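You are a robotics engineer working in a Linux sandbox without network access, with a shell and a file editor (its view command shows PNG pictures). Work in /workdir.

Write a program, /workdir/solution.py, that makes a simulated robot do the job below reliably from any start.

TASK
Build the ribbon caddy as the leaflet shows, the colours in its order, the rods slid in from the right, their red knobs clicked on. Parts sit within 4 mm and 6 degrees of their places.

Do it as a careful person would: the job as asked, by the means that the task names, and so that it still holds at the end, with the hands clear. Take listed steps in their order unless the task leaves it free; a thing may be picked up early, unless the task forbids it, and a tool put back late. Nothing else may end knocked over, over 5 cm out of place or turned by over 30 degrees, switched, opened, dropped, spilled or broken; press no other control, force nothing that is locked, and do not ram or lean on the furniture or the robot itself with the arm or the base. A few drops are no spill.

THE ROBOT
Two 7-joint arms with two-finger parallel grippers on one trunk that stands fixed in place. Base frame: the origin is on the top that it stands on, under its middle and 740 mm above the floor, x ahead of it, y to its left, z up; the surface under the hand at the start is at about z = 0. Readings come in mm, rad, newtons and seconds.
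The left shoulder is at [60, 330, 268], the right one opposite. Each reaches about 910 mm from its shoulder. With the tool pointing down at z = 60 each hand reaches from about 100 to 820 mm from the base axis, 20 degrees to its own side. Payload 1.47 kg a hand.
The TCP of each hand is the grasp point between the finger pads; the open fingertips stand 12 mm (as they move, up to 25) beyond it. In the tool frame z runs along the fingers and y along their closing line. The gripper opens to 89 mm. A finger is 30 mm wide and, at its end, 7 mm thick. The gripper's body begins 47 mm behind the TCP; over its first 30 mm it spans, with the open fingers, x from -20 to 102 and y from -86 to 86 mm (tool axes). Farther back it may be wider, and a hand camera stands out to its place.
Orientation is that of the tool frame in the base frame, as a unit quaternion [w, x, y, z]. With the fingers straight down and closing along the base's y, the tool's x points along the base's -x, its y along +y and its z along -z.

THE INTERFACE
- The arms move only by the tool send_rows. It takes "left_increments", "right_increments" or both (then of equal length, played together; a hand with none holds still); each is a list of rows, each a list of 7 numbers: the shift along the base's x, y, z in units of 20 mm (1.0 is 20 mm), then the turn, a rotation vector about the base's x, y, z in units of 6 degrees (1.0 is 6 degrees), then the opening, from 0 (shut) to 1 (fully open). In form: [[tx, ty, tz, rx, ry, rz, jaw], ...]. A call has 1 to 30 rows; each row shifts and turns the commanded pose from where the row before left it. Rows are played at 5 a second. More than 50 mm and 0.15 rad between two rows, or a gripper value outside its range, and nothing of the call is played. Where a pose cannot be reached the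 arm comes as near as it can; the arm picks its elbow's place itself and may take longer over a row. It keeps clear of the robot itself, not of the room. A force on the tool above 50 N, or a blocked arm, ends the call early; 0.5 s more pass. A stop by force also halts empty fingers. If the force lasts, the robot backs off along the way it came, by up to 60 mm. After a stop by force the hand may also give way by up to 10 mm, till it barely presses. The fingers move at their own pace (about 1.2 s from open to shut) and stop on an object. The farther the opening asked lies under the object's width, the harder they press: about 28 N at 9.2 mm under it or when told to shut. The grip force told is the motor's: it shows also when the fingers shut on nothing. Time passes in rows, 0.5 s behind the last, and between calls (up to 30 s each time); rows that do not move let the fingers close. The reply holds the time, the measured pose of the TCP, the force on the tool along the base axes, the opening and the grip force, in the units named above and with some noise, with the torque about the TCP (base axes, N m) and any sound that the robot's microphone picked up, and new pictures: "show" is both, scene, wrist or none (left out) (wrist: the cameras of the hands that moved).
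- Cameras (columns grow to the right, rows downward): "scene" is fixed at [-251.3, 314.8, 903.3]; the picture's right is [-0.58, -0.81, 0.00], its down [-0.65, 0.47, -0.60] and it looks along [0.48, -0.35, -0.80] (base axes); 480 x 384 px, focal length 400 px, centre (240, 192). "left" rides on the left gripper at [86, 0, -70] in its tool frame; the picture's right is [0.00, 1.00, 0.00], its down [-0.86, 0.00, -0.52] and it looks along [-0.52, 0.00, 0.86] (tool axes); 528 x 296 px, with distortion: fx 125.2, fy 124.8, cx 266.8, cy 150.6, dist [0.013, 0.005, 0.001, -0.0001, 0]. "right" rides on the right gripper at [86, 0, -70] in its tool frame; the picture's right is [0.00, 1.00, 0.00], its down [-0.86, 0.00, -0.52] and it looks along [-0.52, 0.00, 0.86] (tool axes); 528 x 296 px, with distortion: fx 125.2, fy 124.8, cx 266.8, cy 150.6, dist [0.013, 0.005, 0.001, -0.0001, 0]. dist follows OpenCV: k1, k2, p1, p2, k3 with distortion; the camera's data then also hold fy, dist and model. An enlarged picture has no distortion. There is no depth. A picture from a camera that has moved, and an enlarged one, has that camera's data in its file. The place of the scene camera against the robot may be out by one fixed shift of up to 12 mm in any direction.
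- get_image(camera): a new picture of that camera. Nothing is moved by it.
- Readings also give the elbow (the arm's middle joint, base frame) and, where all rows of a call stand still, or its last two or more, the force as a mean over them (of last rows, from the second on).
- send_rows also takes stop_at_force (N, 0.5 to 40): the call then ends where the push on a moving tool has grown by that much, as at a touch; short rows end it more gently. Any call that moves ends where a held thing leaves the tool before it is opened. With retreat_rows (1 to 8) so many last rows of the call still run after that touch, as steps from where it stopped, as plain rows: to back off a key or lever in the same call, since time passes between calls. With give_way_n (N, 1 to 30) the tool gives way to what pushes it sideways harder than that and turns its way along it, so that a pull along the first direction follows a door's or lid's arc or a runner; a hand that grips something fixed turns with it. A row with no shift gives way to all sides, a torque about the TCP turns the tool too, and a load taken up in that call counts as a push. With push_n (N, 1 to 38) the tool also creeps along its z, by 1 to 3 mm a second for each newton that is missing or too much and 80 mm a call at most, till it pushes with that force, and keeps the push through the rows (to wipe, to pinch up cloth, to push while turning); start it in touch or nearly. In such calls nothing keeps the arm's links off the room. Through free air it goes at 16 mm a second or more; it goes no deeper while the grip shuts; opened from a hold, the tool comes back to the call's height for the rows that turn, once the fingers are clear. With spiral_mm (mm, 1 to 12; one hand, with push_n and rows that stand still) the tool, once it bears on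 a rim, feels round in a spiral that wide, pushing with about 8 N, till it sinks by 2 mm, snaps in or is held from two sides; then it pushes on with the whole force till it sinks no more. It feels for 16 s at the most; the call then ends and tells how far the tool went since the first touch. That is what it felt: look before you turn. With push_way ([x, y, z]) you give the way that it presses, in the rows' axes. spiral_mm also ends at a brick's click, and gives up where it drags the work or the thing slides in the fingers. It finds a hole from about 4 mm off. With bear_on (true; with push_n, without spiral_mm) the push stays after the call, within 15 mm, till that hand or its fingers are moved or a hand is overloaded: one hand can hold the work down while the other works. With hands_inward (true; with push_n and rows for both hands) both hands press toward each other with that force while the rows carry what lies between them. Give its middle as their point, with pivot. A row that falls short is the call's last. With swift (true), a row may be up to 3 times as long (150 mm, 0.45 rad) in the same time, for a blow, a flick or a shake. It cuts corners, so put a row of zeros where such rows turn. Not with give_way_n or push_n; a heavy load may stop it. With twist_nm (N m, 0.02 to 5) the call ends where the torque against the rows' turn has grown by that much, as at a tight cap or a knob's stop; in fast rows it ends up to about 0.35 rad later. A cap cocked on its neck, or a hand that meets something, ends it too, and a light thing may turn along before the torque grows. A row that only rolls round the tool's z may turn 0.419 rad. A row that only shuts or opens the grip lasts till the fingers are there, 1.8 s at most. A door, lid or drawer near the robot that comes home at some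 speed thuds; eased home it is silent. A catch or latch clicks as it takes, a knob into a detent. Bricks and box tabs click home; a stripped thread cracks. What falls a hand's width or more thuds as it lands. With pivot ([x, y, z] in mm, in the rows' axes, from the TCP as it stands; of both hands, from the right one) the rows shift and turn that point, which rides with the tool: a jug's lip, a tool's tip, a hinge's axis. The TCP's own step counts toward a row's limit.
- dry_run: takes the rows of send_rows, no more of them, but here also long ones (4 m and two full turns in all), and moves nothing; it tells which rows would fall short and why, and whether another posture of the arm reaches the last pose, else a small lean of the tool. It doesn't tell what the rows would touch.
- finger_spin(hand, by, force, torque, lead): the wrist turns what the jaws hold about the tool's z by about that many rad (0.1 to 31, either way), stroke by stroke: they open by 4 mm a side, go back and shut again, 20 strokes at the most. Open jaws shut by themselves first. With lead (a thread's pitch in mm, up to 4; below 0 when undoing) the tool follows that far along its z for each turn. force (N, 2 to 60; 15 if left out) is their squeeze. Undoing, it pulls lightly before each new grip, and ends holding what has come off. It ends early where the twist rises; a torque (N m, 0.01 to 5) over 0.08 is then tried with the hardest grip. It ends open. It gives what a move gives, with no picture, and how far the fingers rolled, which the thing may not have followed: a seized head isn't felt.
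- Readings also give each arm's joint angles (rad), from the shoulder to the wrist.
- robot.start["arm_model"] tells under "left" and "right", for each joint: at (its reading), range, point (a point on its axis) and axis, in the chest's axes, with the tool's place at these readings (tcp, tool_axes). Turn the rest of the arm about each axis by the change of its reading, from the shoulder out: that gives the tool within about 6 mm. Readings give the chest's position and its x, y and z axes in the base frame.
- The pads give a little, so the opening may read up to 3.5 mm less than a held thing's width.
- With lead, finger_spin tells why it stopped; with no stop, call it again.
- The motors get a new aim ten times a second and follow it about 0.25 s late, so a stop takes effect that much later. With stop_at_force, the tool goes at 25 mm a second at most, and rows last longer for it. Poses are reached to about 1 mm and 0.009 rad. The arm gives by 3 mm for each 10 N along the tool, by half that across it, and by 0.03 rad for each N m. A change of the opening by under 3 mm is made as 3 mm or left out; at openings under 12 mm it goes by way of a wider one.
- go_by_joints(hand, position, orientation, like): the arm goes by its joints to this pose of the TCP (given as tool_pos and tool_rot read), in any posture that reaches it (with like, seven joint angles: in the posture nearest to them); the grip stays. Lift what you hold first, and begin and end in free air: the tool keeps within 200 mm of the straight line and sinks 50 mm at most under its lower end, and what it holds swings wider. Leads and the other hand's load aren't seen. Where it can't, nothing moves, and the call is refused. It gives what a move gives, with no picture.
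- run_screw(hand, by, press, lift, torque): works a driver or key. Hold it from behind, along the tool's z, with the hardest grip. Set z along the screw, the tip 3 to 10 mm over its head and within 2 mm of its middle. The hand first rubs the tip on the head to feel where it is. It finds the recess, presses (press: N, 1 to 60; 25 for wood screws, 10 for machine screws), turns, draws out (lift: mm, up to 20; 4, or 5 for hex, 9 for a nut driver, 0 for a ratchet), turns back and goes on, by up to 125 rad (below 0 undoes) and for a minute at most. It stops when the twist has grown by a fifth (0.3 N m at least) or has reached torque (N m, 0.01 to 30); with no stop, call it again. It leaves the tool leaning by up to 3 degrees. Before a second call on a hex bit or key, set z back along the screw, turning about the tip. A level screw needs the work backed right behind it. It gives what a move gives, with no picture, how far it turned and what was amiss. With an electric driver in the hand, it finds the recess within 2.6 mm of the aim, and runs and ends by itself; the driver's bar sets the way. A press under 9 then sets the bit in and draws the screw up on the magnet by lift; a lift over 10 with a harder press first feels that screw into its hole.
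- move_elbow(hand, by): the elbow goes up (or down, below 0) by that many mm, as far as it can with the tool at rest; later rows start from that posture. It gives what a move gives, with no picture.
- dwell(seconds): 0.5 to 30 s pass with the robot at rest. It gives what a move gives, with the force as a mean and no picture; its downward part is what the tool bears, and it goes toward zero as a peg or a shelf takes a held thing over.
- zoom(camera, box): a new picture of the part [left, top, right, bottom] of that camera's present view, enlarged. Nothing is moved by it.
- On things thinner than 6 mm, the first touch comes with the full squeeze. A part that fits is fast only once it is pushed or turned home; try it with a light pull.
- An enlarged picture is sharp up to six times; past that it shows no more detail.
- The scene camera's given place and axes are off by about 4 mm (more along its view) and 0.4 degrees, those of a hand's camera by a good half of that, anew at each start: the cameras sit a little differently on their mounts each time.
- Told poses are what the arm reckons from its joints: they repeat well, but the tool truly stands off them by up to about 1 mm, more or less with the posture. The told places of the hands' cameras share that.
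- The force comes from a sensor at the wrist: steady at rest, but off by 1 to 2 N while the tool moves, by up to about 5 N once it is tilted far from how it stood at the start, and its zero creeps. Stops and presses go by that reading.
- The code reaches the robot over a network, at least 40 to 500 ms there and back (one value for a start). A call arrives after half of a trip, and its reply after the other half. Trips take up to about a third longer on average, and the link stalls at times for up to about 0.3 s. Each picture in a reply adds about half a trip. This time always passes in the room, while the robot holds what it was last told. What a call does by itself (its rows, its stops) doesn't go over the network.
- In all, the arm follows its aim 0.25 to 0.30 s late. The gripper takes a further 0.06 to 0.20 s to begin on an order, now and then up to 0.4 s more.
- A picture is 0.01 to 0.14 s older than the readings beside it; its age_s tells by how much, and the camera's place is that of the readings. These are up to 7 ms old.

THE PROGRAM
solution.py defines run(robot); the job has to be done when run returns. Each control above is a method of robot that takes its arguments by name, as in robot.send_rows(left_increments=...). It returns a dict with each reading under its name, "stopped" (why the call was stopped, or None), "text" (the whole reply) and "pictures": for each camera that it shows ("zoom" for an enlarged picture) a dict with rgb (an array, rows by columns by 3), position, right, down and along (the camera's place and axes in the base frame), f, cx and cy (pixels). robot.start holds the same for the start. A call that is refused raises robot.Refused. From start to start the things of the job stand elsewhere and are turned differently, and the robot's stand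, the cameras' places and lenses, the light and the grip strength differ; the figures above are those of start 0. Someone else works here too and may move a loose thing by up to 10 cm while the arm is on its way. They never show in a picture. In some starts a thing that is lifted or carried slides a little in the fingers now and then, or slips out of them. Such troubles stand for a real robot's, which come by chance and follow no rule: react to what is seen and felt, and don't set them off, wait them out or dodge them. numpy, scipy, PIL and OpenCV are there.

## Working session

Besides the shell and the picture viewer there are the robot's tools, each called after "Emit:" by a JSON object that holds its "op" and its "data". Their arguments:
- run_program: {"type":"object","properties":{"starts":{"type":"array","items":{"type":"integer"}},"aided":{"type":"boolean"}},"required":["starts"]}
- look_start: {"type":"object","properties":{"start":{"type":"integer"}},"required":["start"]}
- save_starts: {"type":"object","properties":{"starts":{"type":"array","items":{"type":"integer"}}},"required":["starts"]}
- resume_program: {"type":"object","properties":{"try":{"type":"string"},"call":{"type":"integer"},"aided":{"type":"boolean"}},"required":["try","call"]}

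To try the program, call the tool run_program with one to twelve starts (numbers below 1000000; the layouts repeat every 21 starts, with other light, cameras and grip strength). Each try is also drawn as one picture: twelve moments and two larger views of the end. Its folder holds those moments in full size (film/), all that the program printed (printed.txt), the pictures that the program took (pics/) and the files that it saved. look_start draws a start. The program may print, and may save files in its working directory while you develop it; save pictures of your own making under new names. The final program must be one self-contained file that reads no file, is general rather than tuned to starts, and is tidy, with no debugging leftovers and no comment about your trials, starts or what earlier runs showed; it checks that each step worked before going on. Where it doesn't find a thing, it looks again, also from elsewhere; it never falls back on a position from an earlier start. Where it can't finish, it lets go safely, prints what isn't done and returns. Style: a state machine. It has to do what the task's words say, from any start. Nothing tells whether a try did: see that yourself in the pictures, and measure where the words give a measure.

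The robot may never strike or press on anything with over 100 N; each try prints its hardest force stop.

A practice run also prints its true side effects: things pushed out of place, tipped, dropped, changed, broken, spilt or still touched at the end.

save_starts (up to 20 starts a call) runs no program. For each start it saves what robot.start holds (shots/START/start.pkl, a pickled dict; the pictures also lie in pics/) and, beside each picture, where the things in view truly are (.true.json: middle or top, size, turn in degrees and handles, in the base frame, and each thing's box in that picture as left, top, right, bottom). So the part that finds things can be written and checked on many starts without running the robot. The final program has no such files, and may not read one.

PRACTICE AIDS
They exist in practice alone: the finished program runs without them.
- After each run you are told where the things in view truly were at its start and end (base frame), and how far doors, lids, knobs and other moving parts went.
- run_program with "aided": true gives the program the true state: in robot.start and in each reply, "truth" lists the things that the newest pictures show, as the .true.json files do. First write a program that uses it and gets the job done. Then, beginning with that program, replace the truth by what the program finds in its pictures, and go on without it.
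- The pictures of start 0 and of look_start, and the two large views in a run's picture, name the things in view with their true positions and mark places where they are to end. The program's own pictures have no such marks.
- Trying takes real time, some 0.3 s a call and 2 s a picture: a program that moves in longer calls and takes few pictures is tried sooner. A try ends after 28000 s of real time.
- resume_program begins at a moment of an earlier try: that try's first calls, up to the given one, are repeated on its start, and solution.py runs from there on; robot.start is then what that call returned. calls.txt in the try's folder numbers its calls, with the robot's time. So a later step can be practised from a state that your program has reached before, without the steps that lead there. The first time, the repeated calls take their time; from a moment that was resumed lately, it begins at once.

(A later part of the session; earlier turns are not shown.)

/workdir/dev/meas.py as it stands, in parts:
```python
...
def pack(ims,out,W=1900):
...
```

View /tmp/a.png

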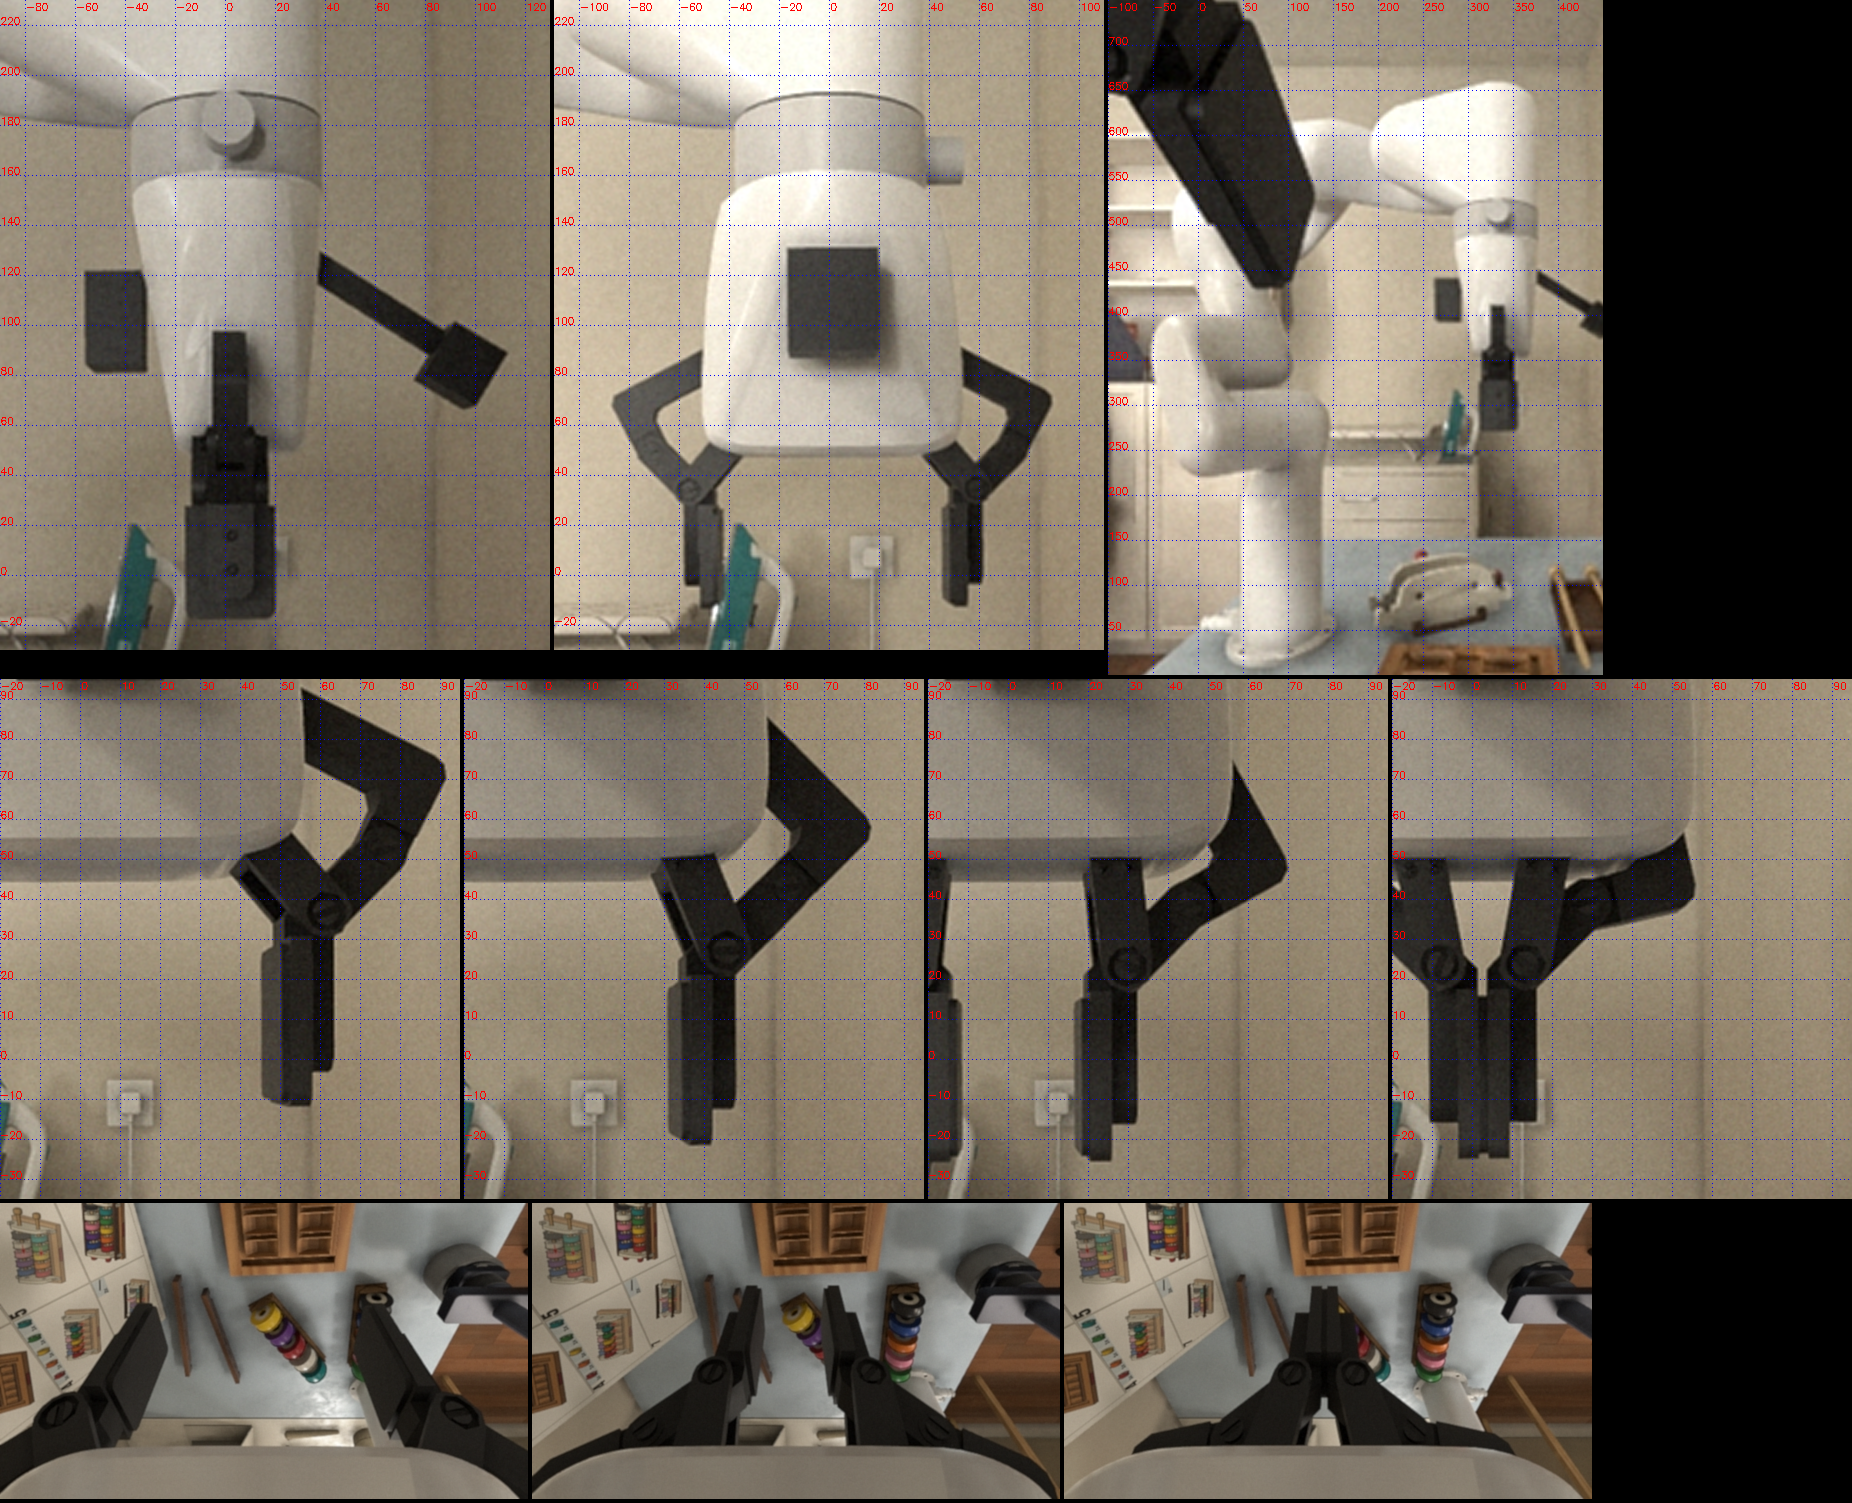

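```bash
cd /workdir; mkdir -p src; cat > src/10_geom.py <<'E'
import itertools
import re

import cv2
import numpy as np
from scipy import ndimage
from scipy.optimize import linear_sum_assignment
from scipy.spatial import ConvexHull
from scipy.spatial.transform import Rotation

# ---------------------------------------------------------------------------
# Poses: 4 x 4 matrices, in mm; angles in degrees unless they are joint angles
# ---------------------------------------------------------------------------

X, Y, Z = np.eye(3)


def shift(x, y=None, z=0.0):
    """A pure shift, from a vector or from its components."""
    pose = np.eye(4)
    pose[:3, 3] = x if y is None else (x, y, z)
    return pose


def spin(rotvec):
    """A pure turn, from a rotation vector in rad."""
    pose = np.eye(4)
    pose[:3, :3] = cv2.Rodrigues(np.asarray(rotvec, float))[0]
    return pose


def turn(axis, degrees):
    return spin(axis * np.radians(degrees))


def flat_pose(x, y, yaw, z=0.0):
    return shift(x, y, z) @ turn(Z, yaw)


def inverse(pose):
    back = np.eye(4)
    back[:3, :3] = pose[:3, :3].T
    back[:3, 3] = -pose[:3, :3].T @ pose[:3, 3]
    return back


def apply(pose, points):
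    return np.asarray(points, float) @ pose[:3, :3].T + pose[:3, 3]


def place(pose):
    return pose[:3, 3].copy()


def rotvec_between(start, end):
    """The turn from one pose to another, about the base axes, in rad."""
    return Rotation.from_matrix(end[:3, :3] @ start[:3, :3].T).as_rotvec()


def angle_between(start, end):
    return np.degrees(np.linalg.norm(rotvec_between(start, end)))


def distance(start, end):
    return np.linalg.norm(end[:3, 3] - start[:3, 3])


def heading(vector):
    return np.degrees(np.arctan2(vector[1], vector[0]))


def wrap(degrees, period=360.0):
    return (degrees + period / 2) % period - period / 2


def unit(vector):
    vector = np.asarray(vector, float)
    return vector / np.maximum(np.linalg.norm(vector, axis=-1, keepdims=True), 1e-9)


def tool_down(x, y, z, yaw):
    """The fingers straight down, with the camera's side towards yaw."""
    return flat_pose(x, y, yaw, z) @ turn(X, 180)


E
cat > src/20_kin.py <<'E'
# ---------------------------------------------------------------------------
# The shape and the kinematics of an arm
# ---------------------------------------------------------------------------

FULL_OPENING = 88.9


def fingertip(width):
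    """How far the fingertips stand beyond the TCP at this opening."""
    return float(np.interp(width, [0, 15, 29, 45, 59, 75, 89], [24.2, 24.8, 24.6, 23.3, 21.0, 17.0, 11.7]))


def ball_row(start, end, radius, count):
    """Balls (x, y, z, radius) evenly along a line."""
    return np.c_[np.linspace(start, end, count), np.full(count, float(radius))]


def hand_balls(width):
    """The gripper and its camera as balls in the tool frame."""
    tip = fingertip(width)
    rows = [ball_row((3, -30, -71), (3, 30, -71), 27, 3), ball_row((0, -18, -108), (0, 18, -108), 36, 2),
            ball_row((0, 0, -150), (0, 0, -240), 44, 3), [(94, 0, -85, 23), (60, 0, -110, 14), (-42, 0, -102, 27)]]
    for side in (-1, 1):
        y = side * (width / 2 + 6.5)
        rows += [ball_row((x, y, tip - 6.5), (x, y, tip - 42), 6.5, 5) for x in (-9, 0, 9)]
        rows.append(ball_row((0, y + side * 9, tip - 50), (0, side * (44 + 0.37 * width), tip - 72), 11, 3))
    return np.vstack(rows)


def moved_balls(pose, balls):
    return np.c_[apply(pose, balls[:, :3]), balls[:, 3]]


def ball_gap(first, second):
    """The least room between two sets of balls."""
    apart = np.linalg.norm(first[:, None, :3] - second[None, :, :3], axis=2)
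    return float((apart - first[:, None, 3] - second[None, :, 3]).min())


# The links of an arm that stands with all joints at zero, from its shoulder: {joints before it: balls}.
LINK_BALLS = {
    0: np.vstack([ball_row((0, 0, -240), (0, 0, 0), 50, 8), [(0, 0, -285, 70), (-70, 0, -235, 28)]]),
    1: ball_row((0, 35, 0), (0, 70, 0), 52, 2),
    2: np.vstack([ball_row((0, 80, 45), (0, 60, 115), 52, 3), ball_row((0, 15, 130), (0, 0, 200), 52, 3)]),
    3: np.vstack([ball_row((10, 0, 235), (52, 0, 293), 50, 3), ball_row((52, -35, 293), (52, -68, 293), 48, 2)]),
    4: np.vstack([ball_row((35, -75, 325), (-15, -40, 390), 48, 3), ball_row((-25, -10, 410), (-25, 0, 480), 45, 3)]),
    5: np.vstack([ball_row((-25, 5, 520), (-25, 50, 635), 44, 4), [(-25, 0, 635, 44)]]),
    6: np.array([(-63.0, 0, 635, 46)]),
}
POST_BALLS = np.vstack([ball_row((0, 0, 20), (0, 0, 60), 48, 2), ball_row((40, 0, 95), (-90, 0, 95), 34, 4),
                        ball_row((0, 0, 120), (0, 0, 900), 26, 30)])


class Kinematics:
    """Where an arm's links are at given joint angles, and which angles reach a pose."""

    WRIST_SEEDS = ((0.0, 1.2), (1.3, 1.0), (-1.3, 1.0), (0.0, -0.7))

    def __init__(self, model, chest):
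        self.zero = np.array(model["at"])
        self.limits = np.array(model["range"])
        self.points = np.array(model["point"]) + chest
        self.axes = unit(model["axis"])
        self.shoulder = self.points[0]
        self.tool = shift(np.array(model["tcp"]) + chest)
        self.tool[:3, :3] = Rotation.from_matrix(np.array(model["tool_axes"]).T).as_matrix()
        upright = self.frames(np.zeros(7))
        self.links = {joint: moved_balls(inverse(upright[joint]) @ shift(self.shoulder), balls)
                      for joint, balls in LINK_BALLS.items()}

    def frames(self, joints):
        """How each link has moved from the model's posture, from the foot to the hand."""
        frames = [np.eye(4)]
        for point, axis, angle in zip(self.points, self.axes, joints - self.zero):
            step = spin(axis * angle)
            step[:3, 3] = point - step[:3, :3] @ point
            frames.append(frames[-1] @ step)
        return frames

    def tool_pose(self, joints):
        return self.frames(joints)[7] @ self.tool

    def balls(self, joints):
        """The balls of each link, and the tool's pose."""
        frames = self.frames(joints)
        return [moved_balls(frames[joint], balls) for joint, balls in self.links.items()], frames[7] @ self.tool

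    def postures(self, pose, swivel=0.0):
        """Joint angles that reach the pose well within their limits, with the third joint at swivel."""
        wrist = apply(pose, (0, 0, -247)) - self.shoulder
        if np.linalg.norm(wrist) > 720:
            return
        found = []
        for roll, pitch in self.WRIST_SEEDS:
            joints = np.array([np.radians(heading(wrist)) * self.axes[0, 2], 0, swivel, 2.0, roll, pitch, 0])
            joints = self._converge(joints, pose)
            if joints is None or any(np.abs(joints - other).max() < 0.1 for other in found):
                continue
            found.append(joints)
            slack = np.minimum(joints - self.limits[:, 0], self.limits[:, 1] - joints)
            if slack.min() > 0.06 and joints[3] > 0.65:
                yield joints

    def _converge(self, joints, pose):
        frames = self.frames(joints)
        across, wanted = (frames[7] @ self.tool)[:3, 1], pose[:3, 1]
        joints[6] = np.arctan2(np.cross(across, wanted) @ frames[6][:3, :3] @ self.axes[6], across @ wanted)
        for _ in range(30):
            frames = np.array(self.frames(joints))
            tool = frames[7] @ self.tool
            error = np.r_[(place(pose) - place(tool)) / 300, rotvec_between(tool, pose)]
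            if np.abs(error).max() < 5e-4:
                joints[::2] = wrap(joints[::2], 2 * np.pi)
                return joints
            axes = np.einsum("nij,nj->ni", frames[:7, :3, :3], self.axes)
            points = np.einsum("nij,nj->ni", frames[:7, :3, :3], self.points) + frames[:7, :3, 3]
            jacobian = np.c_[np.cross(axes, place(tool) - points) / 300, axes].T
            jacobian[:, 2] = 0
            step = jacobian.T @ np.linalg.solve(jacobian @ jacobian.T + 1e-4 * np.eye(6), error)
            joints = joints + step * min(1.0, 0.5 / np.abs(step).max())
        return None


E
cat > build.py <<'E'
import glob,sys
s=''.join(open(f).read() for f in sorted(glob.glob('/workdir/src/*.py')))
open('/workdir/dev/sol.py','w').write(s)
if len(sys.argv)>1:
    if sys.argv[1]!='final': s+='\n\n'+'\n\n'.join(open(f).read() for f in sys.argv[1:])
    open('/workdir/solution.py','w').write(s.rstrip()+'\n')
E
python3 build.py; cat > /tmp/t.py <<'E'
import sys; sys.path.insert(0,'dev')
from sol import *
import pickle,meas
ims=[]
for s in (19,12,16,1,4,14):
    d=pickle.load(open(f'shots/{s}/start.pkl','rb'));p=d['pictures']['scene'];k=1.3
    im=cv2.resize(p['rgb'][...,::-1],None,fx=k,fy=k)
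    B=[POST_BALLS]
    for h in('left','right'):
        K=Kinematics(d['arm_model'][h],np.array(d['chest position']))
        l,t=K.balls(np.array(d[h+'_joint angles']));B+=l+[moved_balls(t,hand_balls(89))]
    for b in np.vstack(B):
        v=b[:3]-p['position'];z=v@p['along']
        if z>50: cv2.circle(im,(int(k*(p['cx']+p['f']*(v@p['right'])/z)),int(k*(p['cy']+p['f']*(v@p['down'])/z))),int(k*p['f']*b[3]/z),(0,0,255),1)
    ims.append(im)
meas.pack(ims,'/tmp/a.png')
E
python3 /tmp/t.py
```

```text
(no output)
```

View /tmp/a.png

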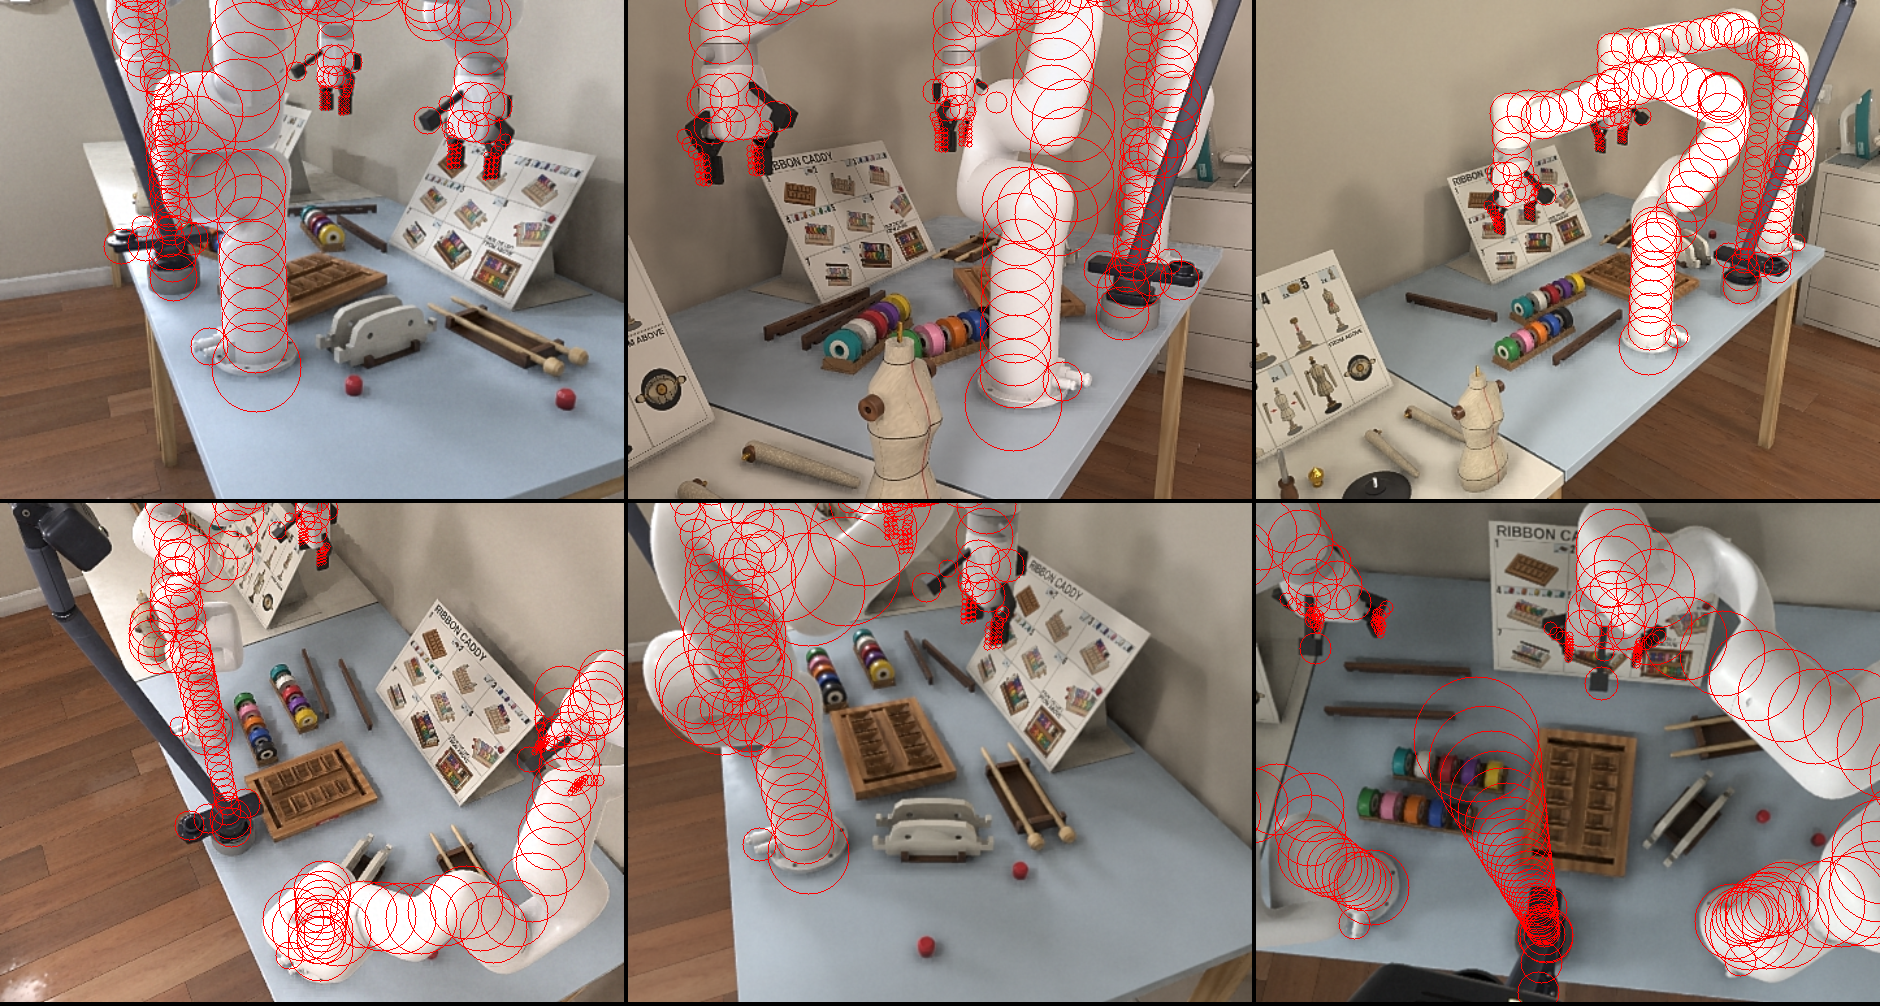

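```bash
cd /workdir; python3 - <<'E'
s=open('src/20_kin.py').read()
s=s.replace("ball_row((-25, 5, 520), (-25, 50, 635), 44, 4)","ball_row((-25, -15, 520), (-25, -65, 635), 42, 4)")
s=s.replace("ball_row((0, 0, 120), (0, 0, 900), 26, 30)","ball_row((-8, 0, 120), (-230, 0, 800), 26, 24)")
s=s.replace("ball_row((40, 0, 95), (-90, 0, 95), 34, 4)","ball_row((35, 0, 92), (-75, 0, 92), 32, 4)")
s=s.replace("""        self.links = {joint: moved_balls(inverse(upright[joint]) @ shift(self.shoulder), balls)""","""        mirror = np.array([1, np.sign(self.axes[0, 2]), 1, 1])
        self.links = {joint: moved_balls(inverse(upright[joint]) @ shift(self.shoulder), balls * mirror)""")
s=s.replace("# The links of an arm that stands with all joints at zero, from its shoulder: {joints before it: balls}.","# The right arm's links with all joints at zero, from its shoulder: {joints before it: balls}. The left is its mirror.")
open('src/20_kin.py','w').write(s)
E
python3 build.py; sed -i 's/(19,12,16,1,4,14)/(8,11,13)/' /tmp/t.py; python3 /tmp/t.py
```

```text
(no output)
```

View /tmp/a.png

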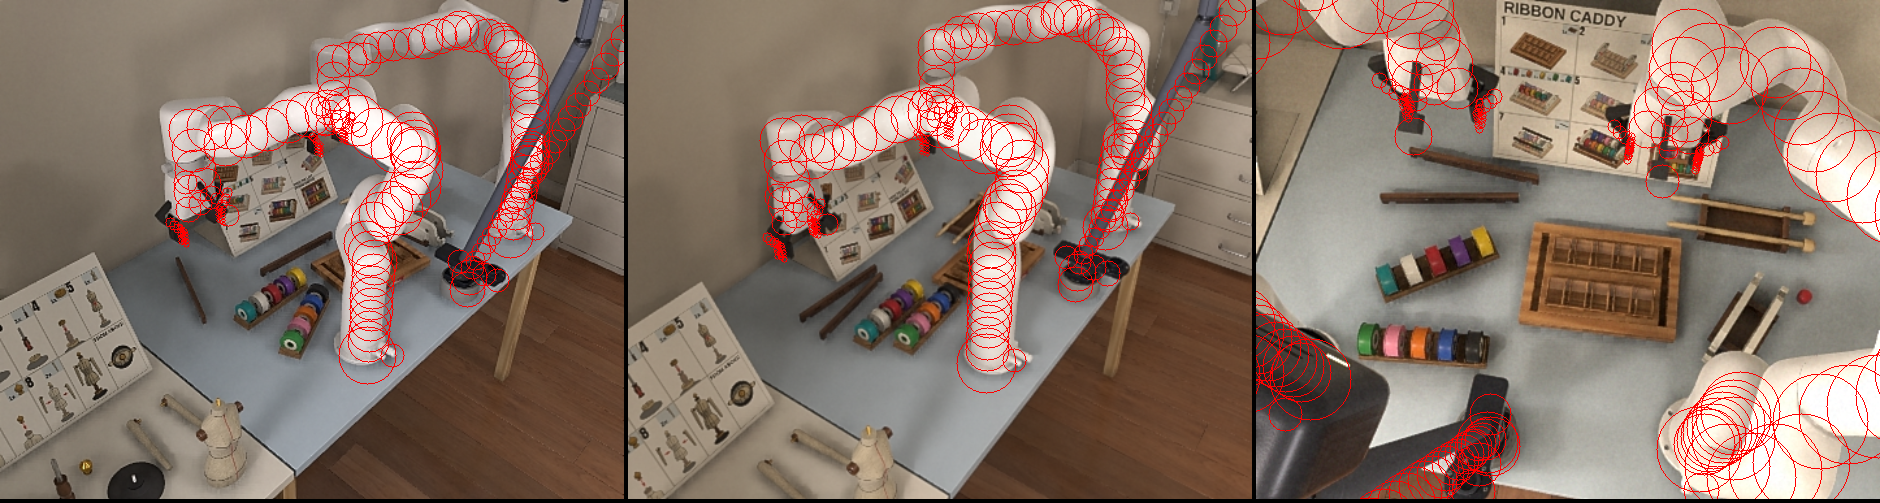

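```bash
cd /workdir; python3 - <<'E'
s=open('src/20_kin.py').read()
s=s.replace("(-230, 0, 800), 26, 24)","(-140, 0, 800), 26, 24)")
s=s.replace("ball_row((35, 0, 92), (-75, 0, 92), 32, 4)","ball_row((50, 0, 92), (-75, 0, 92), 30, 5)")
s=s.replace("ball_row((0, 0, -150), (0, 0, -240), 44, 3)","ball_row((0, 0, -150), (0, 0, -258), 44, 4)")
open('src/20_kin.py','w').write(s)
E
cat > src/50_arm.py <<'E'
# ---------------------------------------------------------------------------
# The robot: readings, moves and pictures
# ---------------------------------------------------------------------------

class Setback(Exception):
    """A step did not work; the state machine decides what to do about it."""


class Slipped(Setback):
    """The part has left the fingers."""


class Arm:
    """One arm with its gripper and its camera."""

    def __init__(self, robot, side):
        start = robot.start
        self.robot, self.side = robot, side
        self.kinematics = Kinematics(start["arm_model"][side], np.round(start["chest position"]))
        self.other = None
        self.load = None
        self._read(start)
        self.opening = self.width
        self.lens = start["pictures"][side]
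        self.told_mount = inverse(self.pose) @ camera_pose(self.lens)
        self.mount_error = np.eye(4)

    def _read(self, reply):
        w, x, y, z = reply[self.side + "_tool_rot"]
        self.pose = shift(reply[self.side + "_tool_pos"])
        self.pose[:3, :3] = Rotation.from_quat([x, y, z, w]).as_matrix()
        self.joints = np.array(reply[self.side + "_joint angles"])
        self.width = reply[self.side + "_width"]
        self.force = np.array(reply[self.side + "_contact_force"])
        self.moment = np.array(reply[self.side + "_moment"])
        if self.load:
            self.load.pose = self.pose @ self.load.in_hand

    def call(self, control, **arguments):
        """Use a control of the robot and take the readings of both arms from its reply."""
        try:
            reply = getattr(self.robot, control)(**arguments)
        except self.robot.Refused as refusal:
            raise Setback(f"{control} was refused: {refusal}") from refusal
        self._read(reply)
        self.other._read(reply)
        return reply

    def rest(self, seconds=0.5):
        return self.call("dwell", seconds=seconds)

    def rows_to(self, target, speed, count=1):
        """At least count equal rows along the straight line to the target."""
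        way, rotvec = place(target) - place(self.pose), rotvec_between(self.pose, target)
        count = max(count, np.linalg.norm(way) / (speed / 5), np.linalg.norm(rotvec) / 0.06)
        count = int(min(np.ceil(count), 28))
        return [[*(way / count / 20).tolist(), *(np.degrees(rotvec) / count / 6).tolist(), self._jaw()]] * count

    def still_rows(self, count):
        return [[0.0] * 6 + [self._jaw()]] * count

    def _jaw(self):
        return float(np.clip(self.opening / FULL_OPENING, 0, 1))

    def play(self, rows, **options):
        return self.call("send_rows", **{self.side + "_increments": rows}, **options)

    def glide(self, target, speed=100.0, **options):
        """Go straight to the target; tells why the move was stopped, or None."""
        return self.play(self.rows_to(target, speed) + self.still_rows(2), **options)["stopped"]

    def settle(self, target):
        """Go straight to the target through free air and take out what error remains."""
        for _ in range(4):
            if distance(self.pose, target) < 0.2 and angle_between(self.pose, target) < 0.15:
                return
            stopped = self.glide(target, 60.0)
            if stopped:
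                raise Setback(stopped)

    def set_opening(self, width):
        self.opening = width
        self.play(self.still_rows(4))

    def swing(self, joints):
        """Go to a posture along the straight line between joint angles."""
        pieces = int(np.abs(joints - self.joints)[:6].max() / 1.3) + 1
        for posture in np.linspace(self.joints, joints, pieces + 1)[1:]:
            pose = self.kinematics.tool_pose(posture)
            x, y, z, w = Rotation.from_matrix(pose[:3, :3]).as_quat().tolist()
            stopped = self.call("go_by_joints", hand=self.side, position=place(pose).tolist(),
                                orientation=[w, x, y, z], like=posture.tolist())["stopped"]
            if stopped:
                raise Setback(stopped)

    def look(self, points, border=1.15):
        """A picture from the hand's camera, enlarged as far as it still shows all these points."""
        local = apply(inverse(self.pose @ self.told_mount), np.atleast_2d(points))
        pixels = self.lens["f"] * local[:, :2] / np.maximum(local[:, 2:], 10) + (self.lens["cx"], self.lens["cy"])
        size = np.array(self.lens["rgb"].shape[1::-1], float)
        low, high = np.clip(pixels.min(0), 0, size), np.clip(pixels.max(0), 0, size)
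        half = size / 2 * np.clip(border * ((high - low) / size).max(), 1 / 6, 0.9)
        middle = np.clip((low + high) / 2, half, size - half)
        try:
            reply = self.robot.zoom(camera=self.side, box=np.r_[middle - half, middle + half].tolist())
        except self.robot.Refused as refusal:
            raise Setback(f"zoom was refused: {refusal}") from refusal
        return View(reply["pictures"]["zoom"], self)


E
cat > src/40_view.py <<'E'
def camera_pose(picture):
    pose = shift(picture["position"])
    axes = np.c_[picture["right"], picture["down"], picture["along"]]
    pose[:3, :3] = Rotation.from_matrix(axes).as_matrix()
    return pose


class View:
    def __init__(self, picture, arm):
        self.raw=dict(pic=picture,side=arm.side,pose=arm.pose.copy(),width=arm.width,joints=arm.joints,ojoints=arm.other.joints)


E
cat > dev/collect.py <<'E'
import pickle
def run(robot):
    np.set_printoptions(precision=2,suppress=True,linewidth=200)
    L,R=Arm(robot,'left'),Arm(robot,'right');L.other=R;R.other=L
    truth=robot.start['truth'];out={'start':robot.start}
    b=[t for t in truth if t['name']=='caddy base'][0];B=flat_pose(*b['centre'][:2],b['yaw'])
    def go(a,pose):
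        q=next(a.kinematics.postures(pose));a.swing(q);a.rest()
    park={L:tool_down(230,600,360,90),R:tool_down(230,-600,360,-90)}
    go(L,park[L])
    corners=apply(B,[(x,y,20) for x in(-133,133) for y in(-95,95)])
    for a,ys,sg in((R,(-640,-420,-200),-1),(L,(680,460,240,20),1)):
        for y in ys:
            go(a,tool_down(310,y-sg*86,360,sg*90))
            out['survey',y]=a.look([(310,y+sg*115,0),(310,y-sg*348,0)],1.0).raw
        az=heading(place(B)-a.kinematics.shoulder)
        for k,rel in enumerate((135,45,-45,-135)):
            go(a,tool_down(*b['centre'][:2],230,az+sg*rel))
            out['cal',a.side,k]=a.look(corners,1.08).raw
            if k in(1,3):
                for j,c in enumerate(corners): out['corner',a.side,k,j]=a.look(0.8*c+0.2*place(B)).raw
        T=tool_down(400,b['centre'][1],330,-sg*120)
        go(a,T)
        if a is L: out['leaflet']=a.look([(620,b['centre'][1]+y,z) for y in(-200,200) for z in(0,220)]).raw
        go(a,tool_down(b['centre'][0]+100,b['centre'][1],200,0))
        out['cal',a.side,4]=a.look(corners,1.08).raw
        for w in(89,40,12):
            a.set_opening(w)
            if w==89:
                for s in(-1,1): out['finger',a.side,w,s]=a.look(apply(a.pose,(0,s*48,2))).raw
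            else: out['finger',a.side,w,0]=a.look(apply(a.pose,(0,0,14))).raw
        a.set_opening(89)
        T=a.pose.copy()
        for d in((0.3,0,0),(0.3,0.3,0),(0,0,-0.3),(10,0,0),(10,0,0),(0,0,0),(0,0,0)):
            a.glide(shift(d)@T); print(d,place(a.pose)-place(T),np.degrees(rotvec_between(T,a.pose)),a.force,file=open('steps.txt','a'))
        go(a,park[a])
    pickle.dump(out,open('out.pkl','wb'))
E
python3 build.py dev/collect.py
```

```text
(no output)
```

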